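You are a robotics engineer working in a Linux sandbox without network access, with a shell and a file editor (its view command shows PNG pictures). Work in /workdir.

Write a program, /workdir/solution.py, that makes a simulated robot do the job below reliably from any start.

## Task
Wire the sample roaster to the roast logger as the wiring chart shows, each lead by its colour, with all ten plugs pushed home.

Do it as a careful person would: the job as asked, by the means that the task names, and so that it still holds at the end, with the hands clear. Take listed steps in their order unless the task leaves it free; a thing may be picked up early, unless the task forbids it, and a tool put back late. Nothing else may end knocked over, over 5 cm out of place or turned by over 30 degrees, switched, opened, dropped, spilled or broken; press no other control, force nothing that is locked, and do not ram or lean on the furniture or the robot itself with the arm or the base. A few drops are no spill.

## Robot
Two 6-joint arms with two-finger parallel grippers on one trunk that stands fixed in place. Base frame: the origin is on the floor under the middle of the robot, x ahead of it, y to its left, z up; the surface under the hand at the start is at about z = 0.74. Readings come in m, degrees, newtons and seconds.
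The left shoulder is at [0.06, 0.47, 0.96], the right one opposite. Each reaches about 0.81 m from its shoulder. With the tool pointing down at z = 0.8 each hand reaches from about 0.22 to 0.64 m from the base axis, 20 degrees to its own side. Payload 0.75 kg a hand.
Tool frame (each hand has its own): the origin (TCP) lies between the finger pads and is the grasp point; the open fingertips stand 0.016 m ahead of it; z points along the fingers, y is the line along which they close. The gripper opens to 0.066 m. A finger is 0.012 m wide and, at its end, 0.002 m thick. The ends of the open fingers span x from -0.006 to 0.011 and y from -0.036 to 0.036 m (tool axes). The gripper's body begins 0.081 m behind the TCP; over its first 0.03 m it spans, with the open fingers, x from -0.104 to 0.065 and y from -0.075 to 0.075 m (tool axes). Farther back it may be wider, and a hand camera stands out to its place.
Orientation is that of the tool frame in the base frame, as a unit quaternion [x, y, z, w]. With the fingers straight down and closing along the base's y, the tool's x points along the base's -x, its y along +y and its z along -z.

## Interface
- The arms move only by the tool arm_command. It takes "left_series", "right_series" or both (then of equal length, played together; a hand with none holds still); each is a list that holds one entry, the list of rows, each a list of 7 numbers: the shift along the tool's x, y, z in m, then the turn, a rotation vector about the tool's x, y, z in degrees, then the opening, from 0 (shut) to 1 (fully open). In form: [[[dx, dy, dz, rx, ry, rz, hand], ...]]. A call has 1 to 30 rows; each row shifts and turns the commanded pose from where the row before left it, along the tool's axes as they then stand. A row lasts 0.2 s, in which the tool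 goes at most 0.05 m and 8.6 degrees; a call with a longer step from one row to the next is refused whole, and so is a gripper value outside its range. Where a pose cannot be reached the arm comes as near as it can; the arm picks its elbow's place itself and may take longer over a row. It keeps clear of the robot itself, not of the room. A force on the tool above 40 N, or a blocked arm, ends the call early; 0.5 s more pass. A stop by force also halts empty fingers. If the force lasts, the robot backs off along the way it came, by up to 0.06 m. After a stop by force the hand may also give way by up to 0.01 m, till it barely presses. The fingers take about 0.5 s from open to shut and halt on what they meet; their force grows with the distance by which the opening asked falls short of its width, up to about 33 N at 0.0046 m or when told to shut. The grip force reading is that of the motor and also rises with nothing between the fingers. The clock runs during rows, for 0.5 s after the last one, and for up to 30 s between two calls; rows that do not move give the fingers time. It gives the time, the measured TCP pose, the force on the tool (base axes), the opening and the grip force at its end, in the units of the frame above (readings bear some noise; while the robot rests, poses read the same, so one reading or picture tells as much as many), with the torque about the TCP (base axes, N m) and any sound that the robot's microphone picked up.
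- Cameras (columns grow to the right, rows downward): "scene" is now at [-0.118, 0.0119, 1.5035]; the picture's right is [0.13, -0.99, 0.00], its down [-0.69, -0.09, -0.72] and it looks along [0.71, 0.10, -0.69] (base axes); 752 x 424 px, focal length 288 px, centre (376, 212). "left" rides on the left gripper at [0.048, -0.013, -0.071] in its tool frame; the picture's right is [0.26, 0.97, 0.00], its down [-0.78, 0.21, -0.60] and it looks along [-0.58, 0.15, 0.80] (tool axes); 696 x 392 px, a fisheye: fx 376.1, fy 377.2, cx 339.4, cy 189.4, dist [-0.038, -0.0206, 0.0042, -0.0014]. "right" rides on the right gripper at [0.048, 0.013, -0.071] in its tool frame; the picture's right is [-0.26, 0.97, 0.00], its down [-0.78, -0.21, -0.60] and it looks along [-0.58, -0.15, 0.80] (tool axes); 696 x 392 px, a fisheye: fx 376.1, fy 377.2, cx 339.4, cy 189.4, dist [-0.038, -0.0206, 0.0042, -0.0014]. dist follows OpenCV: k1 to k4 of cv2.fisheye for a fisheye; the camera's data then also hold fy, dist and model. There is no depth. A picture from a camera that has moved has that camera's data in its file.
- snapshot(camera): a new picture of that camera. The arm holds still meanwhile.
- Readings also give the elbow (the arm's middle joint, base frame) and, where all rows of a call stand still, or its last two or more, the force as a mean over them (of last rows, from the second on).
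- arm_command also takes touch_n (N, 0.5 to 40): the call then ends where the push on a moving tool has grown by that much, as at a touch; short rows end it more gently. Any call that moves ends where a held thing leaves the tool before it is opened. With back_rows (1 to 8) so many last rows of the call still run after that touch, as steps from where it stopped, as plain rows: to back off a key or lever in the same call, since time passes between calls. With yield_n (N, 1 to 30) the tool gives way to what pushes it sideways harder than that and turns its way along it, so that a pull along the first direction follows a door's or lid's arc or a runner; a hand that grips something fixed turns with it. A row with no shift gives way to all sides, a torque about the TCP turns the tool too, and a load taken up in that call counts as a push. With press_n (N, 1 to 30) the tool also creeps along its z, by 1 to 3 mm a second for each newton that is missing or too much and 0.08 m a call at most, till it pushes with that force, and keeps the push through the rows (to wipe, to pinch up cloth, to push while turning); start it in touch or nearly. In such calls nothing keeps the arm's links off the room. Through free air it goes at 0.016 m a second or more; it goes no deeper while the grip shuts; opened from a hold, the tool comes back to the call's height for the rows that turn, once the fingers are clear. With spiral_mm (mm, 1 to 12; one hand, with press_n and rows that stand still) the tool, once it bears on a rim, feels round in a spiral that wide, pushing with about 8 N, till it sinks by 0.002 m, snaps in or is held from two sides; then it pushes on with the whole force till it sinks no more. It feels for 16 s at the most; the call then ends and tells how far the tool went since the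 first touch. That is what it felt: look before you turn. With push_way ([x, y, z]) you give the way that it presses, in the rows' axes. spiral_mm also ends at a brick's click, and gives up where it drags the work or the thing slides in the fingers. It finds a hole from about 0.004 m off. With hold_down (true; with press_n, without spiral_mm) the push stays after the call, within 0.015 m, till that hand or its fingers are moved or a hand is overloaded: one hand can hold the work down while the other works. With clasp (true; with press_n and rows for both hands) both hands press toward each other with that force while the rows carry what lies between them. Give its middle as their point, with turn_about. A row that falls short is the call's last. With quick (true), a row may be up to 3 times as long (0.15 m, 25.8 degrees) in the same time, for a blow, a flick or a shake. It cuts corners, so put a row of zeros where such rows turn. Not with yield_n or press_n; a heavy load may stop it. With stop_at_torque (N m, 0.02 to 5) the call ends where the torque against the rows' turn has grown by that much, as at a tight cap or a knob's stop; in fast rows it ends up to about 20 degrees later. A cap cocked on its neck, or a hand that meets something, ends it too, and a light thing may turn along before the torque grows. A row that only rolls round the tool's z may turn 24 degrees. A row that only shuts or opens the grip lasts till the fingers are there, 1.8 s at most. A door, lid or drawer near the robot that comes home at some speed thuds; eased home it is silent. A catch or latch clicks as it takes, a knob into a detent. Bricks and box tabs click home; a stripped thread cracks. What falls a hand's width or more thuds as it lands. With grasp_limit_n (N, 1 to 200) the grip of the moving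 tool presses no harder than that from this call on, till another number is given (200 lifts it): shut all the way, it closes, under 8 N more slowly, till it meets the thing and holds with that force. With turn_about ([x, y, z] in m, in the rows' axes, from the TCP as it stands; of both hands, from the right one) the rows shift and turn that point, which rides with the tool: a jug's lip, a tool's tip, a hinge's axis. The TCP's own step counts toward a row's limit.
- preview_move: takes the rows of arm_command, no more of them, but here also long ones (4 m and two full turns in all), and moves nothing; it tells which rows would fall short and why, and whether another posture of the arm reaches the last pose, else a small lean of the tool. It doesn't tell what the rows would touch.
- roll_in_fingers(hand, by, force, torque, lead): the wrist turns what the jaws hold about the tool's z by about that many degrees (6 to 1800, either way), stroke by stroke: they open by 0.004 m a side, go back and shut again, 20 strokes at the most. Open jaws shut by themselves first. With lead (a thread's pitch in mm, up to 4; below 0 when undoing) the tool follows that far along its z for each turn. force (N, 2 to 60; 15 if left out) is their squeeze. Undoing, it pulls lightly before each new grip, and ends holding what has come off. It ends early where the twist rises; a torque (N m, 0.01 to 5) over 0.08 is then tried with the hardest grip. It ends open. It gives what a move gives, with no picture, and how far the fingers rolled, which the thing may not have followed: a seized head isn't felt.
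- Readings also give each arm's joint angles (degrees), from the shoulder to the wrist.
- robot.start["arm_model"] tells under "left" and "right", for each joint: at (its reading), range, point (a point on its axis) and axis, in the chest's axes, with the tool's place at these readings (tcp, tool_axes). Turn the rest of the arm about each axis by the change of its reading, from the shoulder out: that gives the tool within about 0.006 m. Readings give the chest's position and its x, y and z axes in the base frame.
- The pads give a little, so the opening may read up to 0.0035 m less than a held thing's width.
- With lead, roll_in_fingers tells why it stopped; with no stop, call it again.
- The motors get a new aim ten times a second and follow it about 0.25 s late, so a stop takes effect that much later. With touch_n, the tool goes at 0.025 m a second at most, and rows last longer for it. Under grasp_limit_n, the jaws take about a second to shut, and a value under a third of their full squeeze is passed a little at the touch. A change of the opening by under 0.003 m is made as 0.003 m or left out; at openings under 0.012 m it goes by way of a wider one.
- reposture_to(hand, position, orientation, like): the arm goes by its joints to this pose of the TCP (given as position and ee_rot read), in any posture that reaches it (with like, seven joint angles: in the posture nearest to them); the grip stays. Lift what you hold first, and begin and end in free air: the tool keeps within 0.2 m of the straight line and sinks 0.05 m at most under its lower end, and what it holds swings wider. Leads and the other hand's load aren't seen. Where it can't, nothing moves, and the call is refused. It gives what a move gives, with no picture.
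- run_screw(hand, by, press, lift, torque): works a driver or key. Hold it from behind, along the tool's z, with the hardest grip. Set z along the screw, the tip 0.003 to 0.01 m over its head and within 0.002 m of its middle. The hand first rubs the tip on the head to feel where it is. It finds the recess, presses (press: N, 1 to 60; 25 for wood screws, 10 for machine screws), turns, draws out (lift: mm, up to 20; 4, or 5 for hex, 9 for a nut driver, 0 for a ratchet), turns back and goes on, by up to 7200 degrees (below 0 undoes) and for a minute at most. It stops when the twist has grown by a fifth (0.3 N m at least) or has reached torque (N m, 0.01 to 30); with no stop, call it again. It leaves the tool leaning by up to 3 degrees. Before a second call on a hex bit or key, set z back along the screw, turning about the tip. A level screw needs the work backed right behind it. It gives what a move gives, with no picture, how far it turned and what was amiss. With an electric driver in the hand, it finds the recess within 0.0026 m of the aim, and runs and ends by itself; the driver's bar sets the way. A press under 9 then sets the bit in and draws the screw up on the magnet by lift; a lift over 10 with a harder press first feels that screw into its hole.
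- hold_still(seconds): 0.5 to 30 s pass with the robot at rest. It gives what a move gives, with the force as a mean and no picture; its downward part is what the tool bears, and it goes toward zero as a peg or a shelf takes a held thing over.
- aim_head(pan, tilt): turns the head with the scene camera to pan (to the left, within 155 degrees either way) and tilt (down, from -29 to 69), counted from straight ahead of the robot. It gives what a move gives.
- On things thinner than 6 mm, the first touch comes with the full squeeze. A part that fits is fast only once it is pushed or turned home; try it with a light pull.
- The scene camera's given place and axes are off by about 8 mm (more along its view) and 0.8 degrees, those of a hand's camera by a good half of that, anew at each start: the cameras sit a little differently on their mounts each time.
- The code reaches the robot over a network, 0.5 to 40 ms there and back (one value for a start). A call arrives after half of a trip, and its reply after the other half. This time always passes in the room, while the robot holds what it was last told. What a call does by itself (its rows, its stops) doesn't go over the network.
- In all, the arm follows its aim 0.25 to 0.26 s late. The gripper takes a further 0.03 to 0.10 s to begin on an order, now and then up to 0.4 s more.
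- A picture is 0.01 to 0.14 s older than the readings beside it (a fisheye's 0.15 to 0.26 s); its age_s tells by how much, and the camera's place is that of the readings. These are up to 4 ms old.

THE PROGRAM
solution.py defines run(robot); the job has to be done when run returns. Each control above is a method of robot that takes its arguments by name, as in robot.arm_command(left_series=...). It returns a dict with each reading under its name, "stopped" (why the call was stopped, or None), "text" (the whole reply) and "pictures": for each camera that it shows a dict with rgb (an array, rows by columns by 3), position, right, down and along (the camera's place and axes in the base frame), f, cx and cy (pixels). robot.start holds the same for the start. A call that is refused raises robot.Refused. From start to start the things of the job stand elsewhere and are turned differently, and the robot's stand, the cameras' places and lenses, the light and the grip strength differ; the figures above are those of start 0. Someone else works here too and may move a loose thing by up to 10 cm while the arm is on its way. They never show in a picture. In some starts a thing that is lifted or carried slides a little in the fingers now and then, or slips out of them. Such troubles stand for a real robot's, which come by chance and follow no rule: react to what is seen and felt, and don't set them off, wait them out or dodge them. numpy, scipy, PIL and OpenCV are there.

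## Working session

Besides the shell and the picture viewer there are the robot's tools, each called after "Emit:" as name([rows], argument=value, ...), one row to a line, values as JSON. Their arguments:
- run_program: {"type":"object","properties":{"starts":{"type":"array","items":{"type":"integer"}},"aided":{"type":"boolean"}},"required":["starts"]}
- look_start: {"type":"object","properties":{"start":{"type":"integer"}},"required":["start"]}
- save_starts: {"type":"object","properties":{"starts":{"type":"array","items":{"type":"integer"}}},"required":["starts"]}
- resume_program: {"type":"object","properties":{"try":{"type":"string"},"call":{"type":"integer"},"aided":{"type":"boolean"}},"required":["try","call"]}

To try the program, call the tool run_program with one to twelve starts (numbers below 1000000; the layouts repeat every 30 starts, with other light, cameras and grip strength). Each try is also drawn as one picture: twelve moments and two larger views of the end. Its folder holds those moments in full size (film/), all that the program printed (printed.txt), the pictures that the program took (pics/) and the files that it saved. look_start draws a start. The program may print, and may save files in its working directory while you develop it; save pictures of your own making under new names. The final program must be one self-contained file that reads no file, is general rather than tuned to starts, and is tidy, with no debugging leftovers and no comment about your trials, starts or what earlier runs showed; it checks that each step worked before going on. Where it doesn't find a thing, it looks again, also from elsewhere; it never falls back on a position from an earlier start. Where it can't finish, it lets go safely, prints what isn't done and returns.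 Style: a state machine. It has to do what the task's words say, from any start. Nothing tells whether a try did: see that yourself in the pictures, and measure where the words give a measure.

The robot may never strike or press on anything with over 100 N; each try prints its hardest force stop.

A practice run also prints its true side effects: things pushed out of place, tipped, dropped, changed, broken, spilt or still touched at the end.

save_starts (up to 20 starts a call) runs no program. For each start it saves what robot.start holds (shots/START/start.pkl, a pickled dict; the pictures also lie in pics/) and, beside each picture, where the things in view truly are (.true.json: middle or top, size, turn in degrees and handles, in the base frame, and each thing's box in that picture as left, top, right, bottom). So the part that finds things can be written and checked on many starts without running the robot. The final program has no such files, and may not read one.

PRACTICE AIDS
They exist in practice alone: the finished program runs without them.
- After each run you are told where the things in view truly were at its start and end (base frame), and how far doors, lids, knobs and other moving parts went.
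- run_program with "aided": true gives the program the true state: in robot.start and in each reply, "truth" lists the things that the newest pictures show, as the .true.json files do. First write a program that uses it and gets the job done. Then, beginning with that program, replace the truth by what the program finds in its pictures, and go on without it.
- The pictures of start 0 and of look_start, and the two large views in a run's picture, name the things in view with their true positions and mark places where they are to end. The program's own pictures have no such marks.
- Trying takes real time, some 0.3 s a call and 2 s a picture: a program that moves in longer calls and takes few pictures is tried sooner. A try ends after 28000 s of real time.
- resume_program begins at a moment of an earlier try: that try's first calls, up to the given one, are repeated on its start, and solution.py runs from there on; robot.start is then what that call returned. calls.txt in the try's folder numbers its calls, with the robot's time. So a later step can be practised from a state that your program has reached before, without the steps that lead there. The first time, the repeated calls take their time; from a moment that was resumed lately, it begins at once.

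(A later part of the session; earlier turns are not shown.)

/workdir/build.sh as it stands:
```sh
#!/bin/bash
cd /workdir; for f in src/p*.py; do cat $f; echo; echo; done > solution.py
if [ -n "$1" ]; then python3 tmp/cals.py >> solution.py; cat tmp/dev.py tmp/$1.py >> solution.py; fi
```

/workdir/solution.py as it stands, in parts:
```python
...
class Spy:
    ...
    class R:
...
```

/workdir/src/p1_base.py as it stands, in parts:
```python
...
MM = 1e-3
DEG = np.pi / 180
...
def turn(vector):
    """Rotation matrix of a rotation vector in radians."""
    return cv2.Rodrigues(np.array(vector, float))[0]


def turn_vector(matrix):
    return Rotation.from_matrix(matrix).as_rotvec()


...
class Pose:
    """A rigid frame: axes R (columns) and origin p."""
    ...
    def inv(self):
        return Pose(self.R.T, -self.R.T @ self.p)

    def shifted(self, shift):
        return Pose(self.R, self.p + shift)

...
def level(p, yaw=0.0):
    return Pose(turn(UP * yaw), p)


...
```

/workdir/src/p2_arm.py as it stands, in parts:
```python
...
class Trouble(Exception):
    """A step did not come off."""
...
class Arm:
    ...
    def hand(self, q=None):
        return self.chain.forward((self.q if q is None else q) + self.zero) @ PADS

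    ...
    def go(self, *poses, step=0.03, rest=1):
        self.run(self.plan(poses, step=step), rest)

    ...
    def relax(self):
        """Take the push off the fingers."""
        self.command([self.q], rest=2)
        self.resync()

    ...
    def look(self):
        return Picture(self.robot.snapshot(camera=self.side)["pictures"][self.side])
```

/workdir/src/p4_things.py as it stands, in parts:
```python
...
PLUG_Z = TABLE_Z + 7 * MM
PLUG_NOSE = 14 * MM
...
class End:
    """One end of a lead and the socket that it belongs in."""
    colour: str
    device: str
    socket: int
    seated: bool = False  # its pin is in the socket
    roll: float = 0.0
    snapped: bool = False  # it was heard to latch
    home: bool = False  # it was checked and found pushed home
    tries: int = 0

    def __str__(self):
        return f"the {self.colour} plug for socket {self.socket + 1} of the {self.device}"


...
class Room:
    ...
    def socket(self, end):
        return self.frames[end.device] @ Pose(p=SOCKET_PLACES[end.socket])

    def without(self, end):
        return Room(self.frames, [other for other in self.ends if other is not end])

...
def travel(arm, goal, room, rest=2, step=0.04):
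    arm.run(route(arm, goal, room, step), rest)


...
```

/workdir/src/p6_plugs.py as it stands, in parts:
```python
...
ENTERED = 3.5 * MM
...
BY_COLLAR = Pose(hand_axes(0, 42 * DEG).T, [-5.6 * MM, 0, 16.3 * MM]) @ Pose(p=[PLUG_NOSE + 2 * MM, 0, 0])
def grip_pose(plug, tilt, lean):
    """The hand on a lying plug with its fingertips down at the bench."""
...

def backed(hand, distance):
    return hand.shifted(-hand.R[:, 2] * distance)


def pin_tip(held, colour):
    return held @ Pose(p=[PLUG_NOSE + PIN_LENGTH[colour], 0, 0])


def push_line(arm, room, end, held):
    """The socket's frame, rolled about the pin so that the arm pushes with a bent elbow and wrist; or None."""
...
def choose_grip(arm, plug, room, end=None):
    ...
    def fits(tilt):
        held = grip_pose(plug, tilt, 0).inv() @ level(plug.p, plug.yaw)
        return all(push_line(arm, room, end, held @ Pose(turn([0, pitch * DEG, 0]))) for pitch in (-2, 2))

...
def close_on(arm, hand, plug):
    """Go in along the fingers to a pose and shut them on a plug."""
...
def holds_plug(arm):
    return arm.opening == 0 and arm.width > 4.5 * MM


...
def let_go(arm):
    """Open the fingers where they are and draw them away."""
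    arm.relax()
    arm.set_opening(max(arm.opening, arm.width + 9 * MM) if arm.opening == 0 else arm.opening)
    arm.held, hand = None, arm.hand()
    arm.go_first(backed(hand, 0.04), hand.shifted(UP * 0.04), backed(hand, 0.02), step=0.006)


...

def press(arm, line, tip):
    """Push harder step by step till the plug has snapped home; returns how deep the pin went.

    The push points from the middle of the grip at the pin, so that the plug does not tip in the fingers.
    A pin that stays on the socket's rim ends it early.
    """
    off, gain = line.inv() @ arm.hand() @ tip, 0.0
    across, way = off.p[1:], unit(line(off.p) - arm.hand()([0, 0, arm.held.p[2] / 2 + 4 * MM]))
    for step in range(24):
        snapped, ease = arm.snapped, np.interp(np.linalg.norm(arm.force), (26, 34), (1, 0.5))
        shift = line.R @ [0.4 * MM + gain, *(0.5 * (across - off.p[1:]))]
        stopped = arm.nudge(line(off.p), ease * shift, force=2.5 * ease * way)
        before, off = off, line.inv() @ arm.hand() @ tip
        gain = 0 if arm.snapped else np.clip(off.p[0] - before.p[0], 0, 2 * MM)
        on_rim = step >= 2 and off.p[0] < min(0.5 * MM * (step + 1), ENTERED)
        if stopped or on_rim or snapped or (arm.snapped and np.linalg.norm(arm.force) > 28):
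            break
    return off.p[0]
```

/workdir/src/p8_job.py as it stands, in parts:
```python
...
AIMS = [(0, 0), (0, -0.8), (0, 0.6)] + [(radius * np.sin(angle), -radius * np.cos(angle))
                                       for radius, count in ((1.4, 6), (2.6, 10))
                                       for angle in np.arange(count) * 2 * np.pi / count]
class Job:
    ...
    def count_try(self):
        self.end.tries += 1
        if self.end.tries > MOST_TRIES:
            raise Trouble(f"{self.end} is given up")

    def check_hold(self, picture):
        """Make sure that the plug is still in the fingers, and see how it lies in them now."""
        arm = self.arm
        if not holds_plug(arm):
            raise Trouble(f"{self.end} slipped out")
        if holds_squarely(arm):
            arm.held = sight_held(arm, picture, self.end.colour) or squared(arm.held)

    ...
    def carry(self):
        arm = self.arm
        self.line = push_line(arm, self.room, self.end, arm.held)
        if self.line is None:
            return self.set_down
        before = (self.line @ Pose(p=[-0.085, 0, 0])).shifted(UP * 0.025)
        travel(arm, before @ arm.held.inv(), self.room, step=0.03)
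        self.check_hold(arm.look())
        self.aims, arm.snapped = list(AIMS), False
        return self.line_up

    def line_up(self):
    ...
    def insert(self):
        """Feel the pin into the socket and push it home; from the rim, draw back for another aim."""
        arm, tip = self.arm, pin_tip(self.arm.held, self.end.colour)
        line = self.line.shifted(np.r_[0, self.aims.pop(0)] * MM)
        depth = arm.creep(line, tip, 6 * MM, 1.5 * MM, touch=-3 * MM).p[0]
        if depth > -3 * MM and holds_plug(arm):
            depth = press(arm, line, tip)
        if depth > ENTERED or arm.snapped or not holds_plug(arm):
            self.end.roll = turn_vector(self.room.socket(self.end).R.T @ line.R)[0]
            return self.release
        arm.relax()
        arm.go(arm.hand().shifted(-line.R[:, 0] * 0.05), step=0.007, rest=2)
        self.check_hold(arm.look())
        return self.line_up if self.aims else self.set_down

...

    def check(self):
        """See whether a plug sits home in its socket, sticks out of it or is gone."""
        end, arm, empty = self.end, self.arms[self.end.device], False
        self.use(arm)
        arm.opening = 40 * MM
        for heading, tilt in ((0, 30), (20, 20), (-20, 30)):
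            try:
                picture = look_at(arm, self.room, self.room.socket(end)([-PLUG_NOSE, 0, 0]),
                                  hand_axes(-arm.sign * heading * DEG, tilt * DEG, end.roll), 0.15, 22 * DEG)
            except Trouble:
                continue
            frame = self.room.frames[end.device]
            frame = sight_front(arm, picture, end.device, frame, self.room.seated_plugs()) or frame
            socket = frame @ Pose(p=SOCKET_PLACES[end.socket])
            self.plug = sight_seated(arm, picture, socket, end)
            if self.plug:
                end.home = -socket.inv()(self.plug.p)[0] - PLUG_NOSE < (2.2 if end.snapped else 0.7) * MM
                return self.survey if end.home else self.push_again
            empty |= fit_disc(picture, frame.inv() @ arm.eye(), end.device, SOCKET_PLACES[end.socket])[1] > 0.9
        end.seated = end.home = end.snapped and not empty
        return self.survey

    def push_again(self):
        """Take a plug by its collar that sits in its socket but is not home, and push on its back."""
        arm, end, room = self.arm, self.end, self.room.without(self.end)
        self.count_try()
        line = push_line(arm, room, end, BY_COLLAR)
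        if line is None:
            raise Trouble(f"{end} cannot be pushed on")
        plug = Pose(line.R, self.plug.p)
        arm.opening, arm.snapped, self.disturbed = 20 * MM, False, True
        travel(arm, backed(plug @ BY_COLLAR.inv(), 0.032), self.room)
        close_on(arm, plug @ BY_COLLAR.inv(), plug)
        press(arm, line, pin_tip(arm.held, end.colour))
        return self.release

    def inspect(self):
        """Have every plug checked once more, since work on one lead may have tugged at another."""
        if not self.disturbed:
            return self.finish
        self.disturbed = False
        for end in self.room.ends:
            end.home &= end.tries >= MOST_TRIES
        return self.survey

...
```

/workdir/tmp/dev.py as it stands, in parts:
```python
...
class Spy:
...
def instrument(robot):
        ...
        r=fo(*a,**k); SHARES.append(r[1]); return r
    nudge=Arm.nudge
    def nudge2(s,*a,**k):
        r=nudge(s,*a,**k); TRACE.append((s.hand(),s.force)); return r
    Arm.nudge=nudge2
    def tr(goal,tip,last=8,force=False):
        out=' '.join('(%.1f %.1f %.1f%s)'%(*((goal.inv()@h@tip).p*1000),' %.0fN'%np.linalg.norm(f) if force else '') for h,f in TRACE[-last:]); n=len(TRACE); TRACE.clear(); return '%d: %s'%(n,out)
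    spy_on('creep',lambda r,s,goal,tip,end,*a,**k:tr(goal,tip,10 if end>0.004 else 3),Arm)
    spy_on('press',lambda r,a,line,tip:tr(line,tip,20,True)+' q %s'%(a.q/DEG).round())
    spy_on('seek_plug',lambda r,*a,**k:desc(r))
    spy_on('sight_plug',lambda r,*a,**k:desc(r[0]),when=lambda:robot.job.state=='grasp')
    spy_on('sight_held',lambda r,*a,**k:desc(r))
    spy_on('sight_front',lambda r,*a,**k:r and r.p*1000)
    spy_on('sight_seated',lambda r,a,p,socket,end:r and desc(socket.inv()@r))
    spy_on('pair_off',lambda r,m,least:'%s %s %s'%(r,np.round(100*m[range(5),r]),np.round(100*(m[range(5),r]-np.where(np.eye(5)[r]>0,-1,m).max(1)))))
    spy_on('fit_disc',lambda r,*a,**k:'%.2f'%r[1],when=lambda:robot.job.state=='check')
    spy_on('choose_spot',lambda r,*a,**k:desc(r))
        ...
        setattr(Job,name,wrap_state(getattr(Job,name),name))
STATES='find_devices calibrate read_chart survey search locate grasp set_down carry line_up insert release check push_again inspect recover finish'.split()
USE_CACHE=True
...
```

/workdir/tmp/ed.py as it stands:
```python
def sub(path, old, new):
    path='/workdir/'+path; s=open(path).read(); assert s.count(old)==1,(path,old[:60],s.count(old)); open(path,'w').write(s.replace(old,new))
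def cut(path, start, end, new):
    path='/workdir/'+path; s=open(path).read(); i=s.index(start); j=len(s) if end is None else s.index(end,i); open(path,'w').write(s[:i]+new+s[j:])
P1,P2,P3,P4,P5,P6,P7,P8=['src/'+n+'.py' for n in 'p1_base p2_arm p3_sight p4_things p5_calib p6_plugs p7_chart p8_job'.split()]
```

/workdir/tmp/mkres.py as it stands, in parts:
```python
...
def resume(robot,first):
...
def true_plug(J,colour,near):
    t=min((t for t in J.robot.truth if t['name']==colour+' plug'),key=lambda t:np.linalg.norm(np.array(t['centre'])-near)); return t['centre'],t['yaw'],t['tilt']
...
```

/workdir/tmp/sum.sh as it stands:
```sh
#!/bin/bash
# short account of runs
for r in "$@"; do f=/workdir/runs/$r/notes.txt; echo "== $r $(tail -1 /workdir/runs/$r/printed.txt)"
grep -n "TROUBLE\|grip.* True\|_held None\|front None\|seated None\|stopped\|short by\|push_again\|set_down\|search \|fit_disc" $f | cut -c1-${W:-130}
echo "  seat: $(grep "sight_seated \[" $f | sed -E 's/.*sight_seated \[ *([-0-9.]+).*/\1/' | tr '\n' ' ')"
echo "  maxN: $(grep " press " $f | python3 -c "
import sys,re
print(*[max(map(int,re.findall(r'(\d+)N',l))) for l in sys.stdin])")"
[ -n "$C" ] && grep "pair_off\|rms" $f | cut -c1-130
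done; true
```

```bash
cd /workdir/tmp && cp -r ../src src_v2 && cat > x.py <<'EOF'
from ed import *
sub(P4,'''    home: bool = False  # it was checked and found pushed home
    tries: int = 0
''','''    home: bool = False  # it was checked and found pushed home
    gap: float = None  # how far from the front it showed when it was freshly pushed home
    by_collar: bool = False  # the last push was on its back
    tries: int = 0
''')
sub(P6,'''def backed(hand, distance):''','''def by_body(tilt):
    """A plug in the hand as it is after a plain grip."""
    plug = level([0, 0, PLUG_Z])
    return grip_pose(plug, tilt, 0).inv() @ plug


def backed(hand, distance):''')
sub(P6,'''        held = grip_pose(plug, tilt, 0).inv() @ level(plug.p, plug.yaw)
        return all(push_line(arm, room, end, held @ Pose(turn([0, pitch * DEG, 0]))) for pitch in (-2, 2))''',
'''        return all(push_line(arm, room, end, by_body(tilt) @ Pose(turn([0, pitch * DEG, 0]))) for pitch in (-2, 2))''')
sub(P6,'''def press(arm, line, tip):
    """Push harder step by step till the plug has snapped home; returns how deep the pin went.
''','''def press(arm, line, tip, latched=False):
    """Push harder step by step till the plug has snapped home, a latched one firmly; returns how deep the pin went.
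''')
sub(P6,'''    off, gain = line.inv() @ arm.hand() @ tip, 0.0
''','''    off, gain, arm.snapped = line.inv() @ arm.hand() @ tip, 0.0, arm.snapped or latched
''')
sub(P6,'''        if stopped or on_rim or snapped or (arm.snapped and np.linalg.norm(arm.force) > 28):''',
'''        if stopped or on_rim or (snapped and not latched) or (arm.snapped and np.linalg.norm(arm.force) > 28):''')
sub(P8,'''        self.aims, arm.snapped = list(AIMS), False
        return self.line_up
''','''        self.aims = list(AIMS)
        return self.line_up
''')
sub(P8,'''        line = self.line.shifted(np.r_[0, self.aims.pop(0)] * MM)
''','''        line, arm.snapped = self.line.shifted(np.r_[0, self.aims.pop(0)] * MM), False
''')
cut(P8,'''        if depth > ENTERED or arm.snapped or not holds_plug(arm):''','''    def check(self):''','''        return self.release if depth > ENTERED or arm.snapped or not holds_plug(arm) else self.draw_back

    def draw_back(self):
        arm = self.arm
        arm.relax()
        arm.go(arm.hand().shifted(-self.line.R[:, 0] * 0.05), step=0.007, rest=2)
        self.end.seated = False
        self.check_hold(arm.look())
        return self.line_up if self.aims else self.set_down

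    def release(self):
        end = self.end
        end.seated, end.snapped, end.gap = True, self.arm.snapped, None
        end.roll = turn_vector(self.room.socket(end).R.T @ self.line.R)[0]
        let_go(self.arm)
        return self.check

''')
sub(P8,'''        """Feel the pin into the socket and push it home; from the rim, draw back for another aim."""''','''        """Feel the pin into the socket and push it home; if it stays on the rim, draw back for another aim."""''')
sub(P8,'''                end.home = -socket.inv()(self.plug.p)[0] - PLUG_NOSE < (2.2 if end.snapped else 0.7) * MM
                return self.survey if end.home else self.push_again
''','''                end.judge(-socket.inv()(self.plug.p)[0] - PLUG_NOSE)
                return self.survey if end.home else self.push_again
''')
sub(P4,'''    def __str__(self):
''','''    def judge(self, gap):
        """Tell from the gap that shows before the front whether the plug is home, and whether it is still latched."""
        if self.gap is None and gap < (2.2 if self.snapped else 0.7) * MM:
            self.gap, self.snapped = gap, True
        self.home = self.gap is not None and gap < self.gap + 0.6 * MM
        self.snapped &= gap < (self.gap or 0) + 3 * MM

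    def __str__(self):
''')
cut(P8,'''    def push_again(self):''','''    def inspect(self):''','''    def push_again(self):
        """Take a plug that sticks out. A latched one is pushed on; another, in turn, on its back or put in anew."""
        arm, end, room = self.arm, self.end, self.room.without(self.end)
        self.count_try()
        end.by_collar = end.gap is None and not end.snapped and not end.by_collar
        for held in [BY_COLLAR] if end.by_collar else [by_body(tilt * DEG) for tilt in (32, 26, 38, 20, 44, 14)]:
            self.line = push_line(arm, room, end, held)
            if self.line:
                break
        else:
            raise Trouble(f"{end} cannot be pushed on")
        plug = Pose(self.line.R, self.plug.p)
        arm.opening, arm.snapped, self.disturbed = 22 * MM, False, True
        travel(arm, backed(plug @ held.inv(), 0.032), self.room)
        close_on(arm, plug @ held.inv(), plug)
        if end.snapped or end.by_collar:
            press(arm, self.line, pin_tip(arm.held, end.colour), latched=end.snapped)
            return self.release
        self.aims = list(AIMS)
        return self.draw_back

''')
sub('tmp/dev.py',"insert release check","insert draw_back release check")
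sub('tmp/dev.py',"lambda r,a,line,tip:tr(line","lambda r,a,line,tip,**k:tr(line")
EOF
python3 x.py && cd .. && ./build.sh full && python3 -c "import solution" && cat tmp/cals.py
```

```text
import glob,pickle,json,os,numpy as np
C={}
def plain(x):
    if isinstance(x,dict): return {k:plain(v) for k,v in x.items()}
    if isinstance(x,(tuple,list)): return [plain(v) for v in x]
    return np.round(x,7).tolist()
for f in sorted(glob.glob('/workdir/runs/*/cal.pkl')):
    j=json.load(open(os.path.dirname(f)+'/pics/000_scene.json'))
    C['%.3f %.3f %.3f'%tuple(j['position'])+' %.1f'%j['f']]=plain(pickle.load(open(f,'rb')))
print('CALS=',C)
```

```bash
cd /workdir && ls runs | tail -12 && cat > tmp/e21.py <<'EOF'
def first(J):
    E={(e.colour,e.device):e for e in J.room.ends}
    def tp(): J.arm.look(); c,y,t=true_plug(J,J.end.colour,J.room.socket(J.end).p); return '%.0f %.0f %.0f y%.0f t%.0f'%(*np.array(c)*1000,y,t)
    for key,snapped in ((('red','logger'),True),(('blue','logger'),False),(('green','roaster'),False),(('white','roaster'),True)):
        J.end=E[key]; J.check(); print(key,tp(),J.end.gap)
        J.end.snapped=snapped; s=J.push_again
        while s!=J.survey: print(s.__name__,end=' '); s=s()
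        print(tp(),J.end.gap)
    return J.inspect
def run(robot): resume(robot,first)
EOF
./build.sh full; python3 tmp/mkres.py 025_start61 844 >> solution.py; cat tmp/e21.py >> solution.py
```

```text
022_start27
023_start27
024_start0
024_start1
024_start12
024_start13
025_start42
025_start48
025_start58
025_start61
026_start61
027_start61
```

Emit:
resume_program(try="025_start61", call=844, aided=true)

```text
start 61: the program ran to its end; ended at 1260 s after 192 calls; force stops 0; side effects: none; picture: runs/028_start61/film.png
truly, at the start (base frame, m): yellow lead middle [0.361, 0.034, 0.743]; yellow plug middle [0.356, 0.337, 0.747], turned 1.0 degrees; yellow plug middle [0.367, -0.269, 0.747], turned 1.0 degrees; green lead middle [0.408, -0.168, 0.743]; green plug middle [0.376, 0.133, 0.747], turned 6.0 degrees; green plug middle [0.44, -0.469, 0.747], turned 6.0 degrees; white lead middle [0.305, -0.062, 0.743]; white plug middle [0.32, 0.24, 0.747], turned -3.0 degrees; white plug middle [0.29, -0.365, 0.747], turned -3.0 degrees; blue lead middle [0.257, 0.01, 0.743]; blue plug middle [0.277, 0.31, 0.747], turned -4.0 degrees; blue plug middle [0.238, -0.29, 0.747], turned -4.0 degrees; red lead middle [0.45, -0.119, 0.743]; red plug middle [0.412, 0.179, 0.747], turned 7.0 degrees; red plug middle [0.487, -0.417, 0.747], turned 7.0 degrees
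truly, at the end (base frame, m): yellow lead middle [0.348, -0.001, 0.757]; yellow plug middle [0.474, 0.195, 0.785], turned -90.0 degrees; yellow plug middle [0.474, -0.165, 0.785], turned 90.0 degrees; green lead middle [0.345, -0.035, 0.758]; green plug middle [0.474, 0.145, 0.785], turned -90.0 degrees; green plug middle [0.474, -0.215, 0.785], turned 90.0 degrees; white lead middle [0.326, -0.027, 0.758]; white plug middle [0.474, 0.095, 0.785], turned -90.0 degrees; white plug middle [0.474, -0.115, 0.785], turned 90.0 degrees; blue lead middle [0.341, -0.131, 0.76]; blue plug middle [0.472, 0.045, 0.785], turned -90.0 degrees; blue plug middle [0.472, -0.315, 0.785], turned 89.0 degrees; red lead middle [0.35, -0.1, 0.767]; red plug middle [0.472, -0.005, 0.785], turned -90.0 degrees; red plug middle [0.472, -0.265, 0.785], turned -95.0 degrees; new ring burr middle [0.326, -0.65, 0.751], turned -90.0 degrees
('red', 'logger') 470 -264 785 y-99 t89 0.0002247389206369698
push_again release check 472 -265 785 y-97 t89 -0.0008505287886497615
('blue', 'logger') 472 -315 785 y89 t90 -0.0012686438391168332
push_again draw_back line_up insert release check 472 -315 785 y89 t90 -0.0012072964301711332
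('green', 'roaster') 474 145 785 y-90 t90 2.286027276988782e-05
push_again draw_back line_up insert release check 474 145 785 y-90 t91 0.0005365802415485243
('white', 'roaster') 474 95 785 y-90 t90 0.0005810405526375361
push_again release check 474 95 785 y-90 t90 0.0005692100973899838
All ten plugs are home.
{'pecks': 2, 'snaps': np.int64(10), 'relays': 0, 'troubles': 0, 'again': 4}
```

```bash
cd /workdir && tmp/sum.sh 028_start61; ./build.sh full
```

```text
== 028_start61 {'pecks': 2, 'snaps': np.int64(10), 'relays': 0, 'troubles': 0, 'again': 4}
4:3 push_again the red plug for socket 4 of the logger
15:29 push_again the blue plug for socket 5 of the logger
36:89 push_again the green plug for socket 2 of the roaster
57:146 push_again the white plug for socket 3 of the roaster
  seat: -14.2 -13.1 -12.7 -12.8 -14. -14.5 -14.6 -14.6 -13.6 -13.2 -13.1 -13.3 -12.7 -14.6 -14.3 -14.2 -14. -14.3 
  maxN: 29 27 24 31
```

Emit:
run_program(starts=[42,48,58,62], aided=true)

```text
start 42: the program ran to its end; ended at 968 s after 791 calls; force stops 0; side effects: none; picture: runs/029_start42/film.png
truly, at the start (base frame, m): yellow lead middle [0.299, -0.053, 0.743]; yellow plug middle [0.233, 0.243, 0.747], turned 17.0 degrees; yellow plug middle [0.36, -0.35, 0.747], turned 11.0 degrees; green lead middle [0.501, -0.01, 0.744]; green plug middle [0.511, 0.292, 0.747], turned -2.0 degrees; green plug middle [0.478, -0.311, 0.747], turned -1.0 degrees; white lead middle [0.416, 0.111, 0.743]; white plug middle [0.416, 0.414, 0.747], turned 0.0 degrees; white plug middle [0.417, -0.191, 0.747], turned 0.0 degrees; blue lead middle [0.264, 0.022, 0.743]; blue plug middle [0.245, 0.322, 0.747], turned 7.0 degrees; blue plug middle [0.283, -0.278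, 0.747], turned 4.0 degrees; red lead middle [0.484, -0.09, 0.743]; red plug middle [0.465, 0.209, 0.747], turned 2.0 degrees; red plug middle [0.502, -0.39, 0.747], turned 1.0 degrees; new ring burr middle [0.376, -0.55, 0.751], turned -90.0 degrees
truly, at the end (base frame, m): yellow lead middle [0.393, 0.11, 0.758]; yellow plug middle [0.524, 0.295, 0.785], turned -90.0 degrees; yellow plug middle [0.524, -0.065, 0.785], turned 90.0 degrees; green lead middle [0.416, 0.032, 0.754]; green plug middle [0.524, 0.245, 0.785], turned -90.0 degrees; green plug middle [0.524, -0.115, 0.785], turned 90.0 degrees; white lead middle [0.419, 0.104, 0.757]; white plug middle [0.524, 0.195, 0.785], turned -90.0 degrees; white plug middle [0.524, -0.015, 0.785], turned 91.0 degrees; blue lead middle [0.392, -0.034, 0.759]; blue plug middle [0.522, 0.145, 0.785], turned -90.0 degrees; blue plug middle [0.522, -0.215, 0.785], turned 89.0 degrees; red lead middle [0.432, -0.045, 0.775]; red plug middle [0.522, 0.095, 0.785], turned -90.0 degrees; red plug middle [0.522, -0.165, 0.785], turned -89.0 degrees; new ring burr middle [0.376, -0.55, 0.751], turned -90.0 degrees
carry: the right arm was stopped: stopped in row 4 (right hand): the held thing left the tool; the commanded pose is now the measured one
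All ten plugs are home.
{'pecks': 11, 'snaps': np.int64(10), 'relays': 0, 'troubles': 1, 'again': 1}

start 48: the program ran to its end; ended at 958 s after 751 calls; force stops 0; side effects: none; picture: runs/029_start48/film.png
truly, at the start (base frame, m): yellow lead middle [0.315, 0.081, 0.743]; yellow plug middle [0.315, 0.384, 0.747], turned 0.0 degrees; yellow plug middle [0.315, -0.222, 0.747], turned 0.0 degrees; green lead middle [0.521, -0.058, 0.743]; green plug middle [0.527, 0.244, 0.747], turned -3.0 degrees; green plug middle [0.539, -0.36, 0.747], turned 12.0 degrees; white lead middle [0.473, 0.026, 0.743]; white plug middle [0.513, 0.326, 0.747], turned -8.0 degrees; white plug middle [0.434, -0.275, 0.747], turned -7.0 degrees; blue lead middle [0.253, -0.042, 0.743]; blue plug middle [0.253, 0.259, 0.747], turned 0.0 degrees; blue plug middle [0.254, -0.343, 0.747], turned 0.0 degrees; red lead middle [0.391, -0.098, 0.743]; red plug middle [0.387, 0.202, 0.747], turned 1.0 degrees; red plug middle [0.394, -0.399, 0.747], turned 1.0 degrees; new ring burr middle [0.376, -0.55, 0.751], turned -90.0 degrees
truly, at the end (base frame, m): yellow lead middle [0.393, 0.11, 0.759]; yellow plug middle [0.524, 0.295, 0.785], turned -90.0 degrees; yellow plug middle [0.524, -0.065, 0.785], turned 90.0 degrees; green lead middle [0.414, 0.007, 0.751]; green plug middle [0.528, 0.23, 0.747], turned -7.0 degrees; green plug middle [0.524, -0.115, 0.785], turned 90.0 degrees; white lead middle [0.397, 0.029, 0.759]; white plug middle [0.524, 0.195, 0.785], turned -90.0 degrees; white plug middle [0.524, -0.015, 0.785], turned 91.0 degrees; blue lead middle [0.391, -0.032, 0.764]; blue plug middle [0.522, 0.145, 0.785], turned -90.0 degrees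; blue plug middle [0.522, -0.215, 0.785], turned 90.0 degrees; red lead middle [0.391, -0.056, 0.756]; red plug middle [0.522, 0.095, 0.785], turned -90.0 degrees; red plug middle [0.522, -0.165, 0.785], turned 90.0 degrees; new ring burr middle [0.376, -0.55, 0.751], turned -90.0 degrees
grasp: the fingers shut on nothing
locate: the green plug for socket 2 of the roaster is out of reach
locate: the green plug for socket 2 of the roaster is out of reach
locate: the green plug for socket 2 of the roaster is out of reach
locate: the green plug for socket 2 of the roaster is out of reach
locate: the green plug for socket 2 of the roaster is not where it seemed to be
locate: the green plug for socket 2 of the roaster is out of reach
locate: the green plug for socket 2 of the roaster is out of reach
locate: the green plug for socket 2 of the roaster is out of reach
locate: the green plug for socket 2 of the roaster is out of reach
locate: the green plug for socket 2 of the roaster is out of reach
locate: the green plug for socket 2 of the roaster is out of reach
Not done: the green plug for socket 2 of the roaster.
{'pecks': 9, 'snaps': np.int64(9), 'relays': 0, 'troubles': 12, 'again': 4}

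start 58: the program ran to its end; ended at 1283 s after 1101 calls; force stops 6, the hardest at 40 N; side effects: none; picture: runs/029_start58/film.png
truly, at the start (base frame, m): yellow lead middle [0.329, 0.048, 0.743]; yellow plug middle [0.338, 0.351, 0.747], turned -2.0 degrees; yellow plug middle [0.319, -0.255, 0.747], turned -2.0 degrees; green lead middle [0.504, 0.111, 0.743]; green plug middle [0.508, 0.413, 0.747], turned -1.0 degrees; green plug middle [0.501, -0.192, 0.747], turned -1.0 degrees; white lead middle [0.449, 0.073, 0.743]; white plug middle [0.469, 0.375, 0.747], turned -4.0 degrees; white plug middle [0.428, -0.23, 0.747], turned -4.0 degrees; blue lead middle [0.304, 0.153, 0.743]; blue plug middle [0.341, 0.451, 0.747], turned -7.0 degrees; blue plug middle [0.267, -0.146, 0.747], turned -7.0 degrees; red lead middle [0.439, 0.201, 0.743]; red plug middle [0.497, 0.496, 0.747], turned -10.0 degrees; red plug middle [0.38, -0.094, 0.747], turned -11.0 degrees
truly, at the end (base frame, m): yellow lead middle [0.395, 0.208, 0.757]; yellow plug middle [0.524, 0.395, 0.785], turned -90.0 degrees; yellow plug middle [0.524, 0.035, 0.785], turned 90.0 degrees; green lead middle [0.405, 0.16, 0.76]; green plug middle [0.524, 0.344, 0.785], turned -86.0 degrees; green plug middle [0.524, -0.015, 0.785], turned 90.0 degrees; white lead middle [0.375, 0.191, 0.758]; white plug middle [0.524, 0.295, 0.785], turned -90.0 degrees; white plug middle [0.523, 0.085, 0.785], turned 90.0 degrees; blue lead middle [0.392, 0.071, 0.76]; blue plug middle [0.522, 0.245, 0.785], turned -90.0 degrees; blue plug middle [0.522, -0.115, 0.785], turned 89.0 degrees; red lead middle [0.494, 0.178, 0.783]; red plug middle [0.522, 0.196, 0.785], turned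 -92.0 degrees; red plug middle [0.519, -0.061, 0.785], turned 79.0 degrees; new ring burr middle [0.376, -0.45, 0.751], turned -90.0 degrees
push_again: the fingers shut on nothing
All ten plugs are home.
{'pecks': 14, 'snaps': np.int64(10), 'relays': 1, 'troubles': 1, 'again': 10}

start 62: the program ran to its end; ended at 1019 s after 828 calls; force stops 2, the hardest at 40 N; side effects: none; picture: runs/029_start62/film.png
truly, at the start (base frame, m): yellow lead middle [0.273, -0.021, 0.743]; yellow plug middle [0.305, 0.28, 0.747], turned -6.0 degrees; yellow plug middle [0.241, -0.322, 0.747], turned -6.0 degrees; green lead middle [0.502, 0.044, 0.743]; green plug middle [0.499, 0.347, 0.747], turned 1.0 degrees; green plug middle [0.506, -0.259, 0.747], turned 1.0 degrees; white lead middle [0.433, 0.133, 0.744]; white plug middle [0.377, 0.429, 0.747], turned 9.0 degrees; white plug middle [0.48, -0.163, 0.747], turned 6.0 degrees; blue lead middle [0.236, 0.067, 0.743]; blue plug middle [0.232, 0.368, 0.747], turned 1.0 degrees; blue plug middle [0.229, -0.234, 0.747], turned -4.0 degrees; red lead middle [0.455, 0.066, 0.744]; red plug middle [0.419, 0.352, 0.747], turned 29.0 degrees; red plug middle [0.461, -0.229, 0.747], turned 15.0 degrees
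truly, at the end (base frame, m): yellow lead middle [0.392, 0.115, 0.759]; yellow plug middle [0.524, 0.295, 0.785], turned -90.0 degrees; yellow plug middle [0.524, -0.065, 0.785], turned 91.0 degrees; green lead middle [0.406, 0.057, 0.759]; green plug middle [0.524, 0.245, 0.785], turned -89.0 degrees; green plug middle [0.524, -0.115, 0.785], turned 90.0 degrees; white lead middle [0.445, 0.089, 0.759]; white plug middle [0.524, 0.195, 0.785], turned -90.0 degrees; white plug middle [0.524, -0.015, 0.785], turned 91.0 degrees; blue lead middle [0.392, -0.037, 0.762]; blue plug middle [0.522, 0.145, 0.785], turned -90.0 degrees; blue plug middle [0.522, -0.215, 0.785], turned 90.0 degrees; red lead middle [0.431, 0.007, 0.757]; red plug middle [0.522, 0.095, 0.785], turned -89.0 degrees; red plug middle [0.522, -0.165, 0.785], turned 90.0 degrees; new ring burr middle [0.376, -0.55, 0.751], turned -90.0 degrees
All ten plugs are home.
{'pecks': 11, 'snaps': np.int64(10), 'relays': 0, 'troubles': 0, 'again': 4}
```

```bash
cd /workdir; C=1 tmp/sum.sh 029_start42 029_start48 029_start58 029_start62
```

```text
== 029_start42 {'pecks': 11, 'snaps': np.int64(10), 'relays': 0, 'troubles': 1, 'again': 1}
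116:      TEXT 300 ['stopped in row 4 (right hand): the held thing left the tool; the commanded pose is now the measured one']
117:  TROUBLE the right arm was stopped: stopped in row 4 (right hand): the held thing left the tool; the commanded pose is now th
142:     sight_front None #57 0.36
281:     sight_seated None #96 0.00 0.04 0.00 0.07 0.00 0.05
282:     fit_disc 1.00 #96 1.00
284:     sight_seated None #97 0.00 0.08 0.00 0.01 0.00 0.13
285:     fit_disc 1.00 #97 1.00
287:     sight_seated None #98 0.00 0.06 0.00 0.05 0.00 0.06
288:     fit_disc 1.00 #98 1.00
301:685 push_again the green plug for socket 2 of the roaster
  seat: -13.4 -14.2 -13.8 -13.6 -13.4 -14.2 -13.4 -14.2 -12.7 -14.5 -13.3 -13.5 -13.7 -13. -14.8 -14.3 -14. -14.5 -14.4 -13.9 -13.3 -13.3 -13.4 -13.9 -13.2 -13.2 -14.5 -14.1 -14.7 -14.4 -14.1 
  maxN: 23 31 33 24 28 28 24 33 32 31 32 33
     roaster [5, 4, 5, 5, 3, 5, 4] rms 0.28 [533.2 183.1 782.5] -0.8 [-0.1  0.2 -0.3  3.9 -0.4  2.3]
     logger [5, 3, 5, 4, 3, 4, 3] rms 0.13 [ 526.4 -111.2  782.5] 0.3 [ 0.  -0.   0.5  1.1  1.7 -2.3]
     pair_off [0, 1, 2, 3, 4] [94. 96. 93. 96. 95.] [36. 47. 34. 34. 36.] #18
     pair_off [1, 2, 0, 4, 3] [97. 96. 92. 98. 98.] [10.  8.  8. 18. 15.] #18
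     pair_off [0, 1, 2, 3, 4] [96. 96. 96. 98. 95.] [45. 27. 26. 45. 42.] #18
== 029_start48 {'pecks': 9, 'snaps': np.int64(9), 'relays': 0, 'troubles': 12, 'again': 4}
11:    grip left True 32 -24 0.016 0.026000000000000002 0
15:  TROUBLE the fingers shut on nothing
20:  TROUBLE the green plug for socket 2 of the roaster is out of reach
25:  TROUBLE the green plug for socket 2 of the roaster is out of reach
30:  TROUBLE the green plug for socket 2 of the roaster is out of reach
35:  TROUBLE the green plug for socket 2 of the roaster is out of reach
76:     sight_front None #25 0.26
258:  TROUBLE the green plug for socket 2 of the roaster is not where it seemed to be
263:  TROUBLE the green plug for socket 2 of the roaster is out of reach
268:  TROUBLE the green plug for socket 2 of the roaster is out of reach
273:  TROUBLE the green plug for socket 2 of the roaster is out of reach
278:  TROUBLE the green plug for socket 2 of the roaster is out of reach
283:  TROUBLE the green plug for socket 2 of the roaster is out of reach
288:  TROUBLE the green plug for socket 2 of the roaster is out of reach
316:600 push_again the yellow plug for socket 1 of the roaster
374:647 push_again the red plug for socket 5 of the roaster
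388:670 push_again the white plug for socket 1 of the logger
424:705 push_again the blue plug for socket 4 of the roaster
  seat: -14.2 -13.1 -14. -12.9 -13.4 -13.5 -12.9 -13. -13. -13.5 -13.5 -13.7 -13.5 -13.1 -13.6 -13.1 -13.5 -13.3 -13.5 -13.3 -13.5 -13.6 -13.6 -13.1 -13.3 -13.4 -13.2 -13.7 -13.4 -13.7 -13.3 -13.4 -13.7 -13.6 -13. -13.3 -13.7 -13.6 -13.5 -13.5 -13.5 -13.5 -13.7 -13.5 -13.1 -13.6 -13.5 -13.3 -13.8 
  maxN: 20 33 31 28 29 34 27 25 29 29 29 31 31
     pair_off [0, 1, 2, 3, 4] [88. 93. 90. 92. 89.] [29. 36. 30. 31. 27.] #5
     pair_off [1, 2, 0, 4, 3] [97. 97. 95. 94. 97.] [11. 10. 12. 16. 11.] #5
     pair_off [0, 1, 2, 3, 4] [87. 99. 98. 98. 95.] [38. 30. 28. 49. 43.] #5
== 029_start58 {'pecks': 14, 'snaps': np.int64(10), 'relays': 1, 'troubles': 1, 'again': 10}
64:     sight_held None #23 0.52 0.25 0.23 0.26 0.45 0.53
73:      TEXT 199 ['stopped in row 2 (left hand): the held thing left the tool; the commanded pose is now the measured one']
79:204 push_again the white plug for socket 3 of the roaster
82:      TEXT 224 ['stopped in row 2 (left hand): the force on the tool passed its limit at 40 N (the readings are from after the 
88:229 push_again the white plug for socket 3 of the roaster
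123:      TEXT 337 ['stopped in row 2 (right hand): the force on the tool passed its limit at 40 N (the readings are from after th
129:342 push_again the white plug for socket 1 of the logger
132:      TEXT 366 ['stopped in row 2 (right hand): the arm was blocked; the commanded pose is now the measured one']
138:371 push_again the white plug for socket 1 of the logger
149:      TEXT 422 ['heard: snap', 'stopped in row 2 (right hand): the force on the tool passed its limit at 40 N (the readings ar
183:    grip right True 0 0 0.025 0 0
189:506 set_down the red plug for socket 4 of the logger
210:      TEXT 580 ['stopped in row 2 (right hand): the force on the tool passed its limit at 40 N (the readings are from after th
216:585 push_again the red plug for socket 4 of the logger
218:  TROUBLE the fingers shut on nothing
224:603 push_again the red plug for socket 4 of the logger
240:     sight_seated None #63 0.43 0.43 0.39 0.39 0.23 0.24
241:     fit_disc 0.55 #63 0.55
243:     sight_seated None #64 0.47 0.54 0.50 0.49 0.24 0.25
244:     fit_disc 0.53 #64 0.53
313:      TEXT 836 ['stopped in row 2 (left hand): the force on the tool passed its limit at 40 N (the readings are from after the
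319:841 push_again the blue plug for socket 4 of the roaster
322:      TEXT 862 ['stopped in row 2 (left hand): the force on the tool passed its limit at 40 N (the readings are from after the
328:867 push_again the blue plug for socket 4 of the roaster
386:     sight_seated None #101 0.44 0.44 0.41 0.41 0.33 0.33
387:     fit_disc 0.61 #101 0.61
389:     sight_seated None #102 0.36 0.36 0.31 0.31 0.09 0.09
390:     fit_disc 0.61 #102 0.61
392:     sight_seated None #103 0.41 0.39 0.37 0.37 0.15 0.15
393:     fit_disc 0.57 #103 0.57
405:     sight_seated None #106 0.51 0.51 0.51 0.51 0.46 0.46
406:     fit_disc 0.70 #106 0.70
409:1001 push_again the green plug for socket 2 of the roaster
421:1025 push_again the white plug for socket 3 of the roaster
437:1050 push_again the red plug for socket 5 of the roaster
462:     sight_seated None #117 0.41 0.41 0.40 0.40 0.28 0.28
463:     fit_disc 0.59 #117 0.59
465:     sight_seated None #118 0.39 0.39 0.32 0.32 0.15 0.15
466:     fit_disc 0.61 #118 0.61
468:     sight_seated None #119 0.36 0.36 0.15 0.15 0.14 0.14
469:     fit_disc 0.60 #119 0.60
  seat: -13.5 -13.5 -20.9 -18.9 -13.5 -17.8 -18.2 -14.3 -12.9 -17.4 -18.3 -13.8 -13.4 -13.7 -19.7 -18.9 -13.8 -13. -14.2 -13.5 -13.4 -12.9 -12.2 -16.5 -13.8 -14.4 -13.9 -14. -15.4 -14. -14.1 -13.6 -13.4 -12.8 -12.9 -13.6 -14.5 -14.1 -13.9 
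  maxN: 22 37 33 38 26 37 36 38 29 38 26 20 37 31 37 29 29 29 31 31
     pair_off [0, 1, 2, 3, 4] [96. 84. 96. 98. 97.] [39. 33. 38. 36. 35.] #5
     pair_off [1, 2, 0, 4, 3] [96. 97. 97. 96. 96.] [ 8. 10. 12. 19. 14.] #5
     pair_off [0, 1, 2, 3, 4] [89. 98. 97. 98. 98.] [40. 29. 28. 47. 45.] #5
== 029_start62 {'pecks': 11, 'snaps': np.int64(10), 'relays': 0, 'troubles': 0, 'again': 4}
44:     sight_held None #32 0.53 0.60 0.51 0.32 0.45 0.52
51:      TEXT 157 ['stopped in row 2 (right hand): the force on the tool passed its limit at 40 N (the readings are from after the
57:162 push_again the white plug for socket 1 of the logger
60:      TEXT 185 ['stopped in row 2 (right hand): the force on the tool passed its limit at 40 N (the readings are from after the
66:190 push_again the white plug for socket 1 of the logger
74:     sight_front None #37 0.39
305:733 push_again the green plug for socket 2 of the roaster
367:783 push_again the red plug for socket 5 of the roaster
  seat: -14. -18. -18.2 -13.5 -13.6 -13.9 -13.3 -13.2 -14.1 -13.4 -12.4 -14.6 -13.8 -13.4 -13.4 -13.5 -12.5 -14.1 -14.3 -15.6 -14.3 -14.7 -13.8 -13.8 -13.3 -13.3 -13.5 -12.8 -14.3 -13.4 -14.4 -14.9 -13.9 -13.7 -13.7 -13.5 -13.4 -13.4 -12.7 -14.7 -14. -14.3 -14.9 -13.9 
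  maxN: 28 36 39 39 26 24 32 31 23 33 33 32 31 34
     roaster [5, 3, 5, 4, 4, 5, 3] rms 0.34 [537.9 191.3 782.5] -0.1 [-0.1  0.4 -0.1  1.3 -1.1  0.4]
     logger [5, 4, 4, 4, 3, 4, 4] rms 3.11 [ 519.5 -110.7  782.5] 0.5 [-0.1  0.4 -0.1  1.7  3.7  0.8]
     pair_off [0, 1, 2, 3, 4] [95. 96. 91. 97. 91.] [34. 44. 29. 37. 30.] #20
     pair_off [1, 2, 0, 4, 3] [97. 97. 97. 96. 96.] [10. 10. 12. 26. 16.] #20
     pair_off [0, 1, 2, 3, 4] [93. 95. 96. 97. 93.] [43. 25. 27. 44. 41.] #20
```

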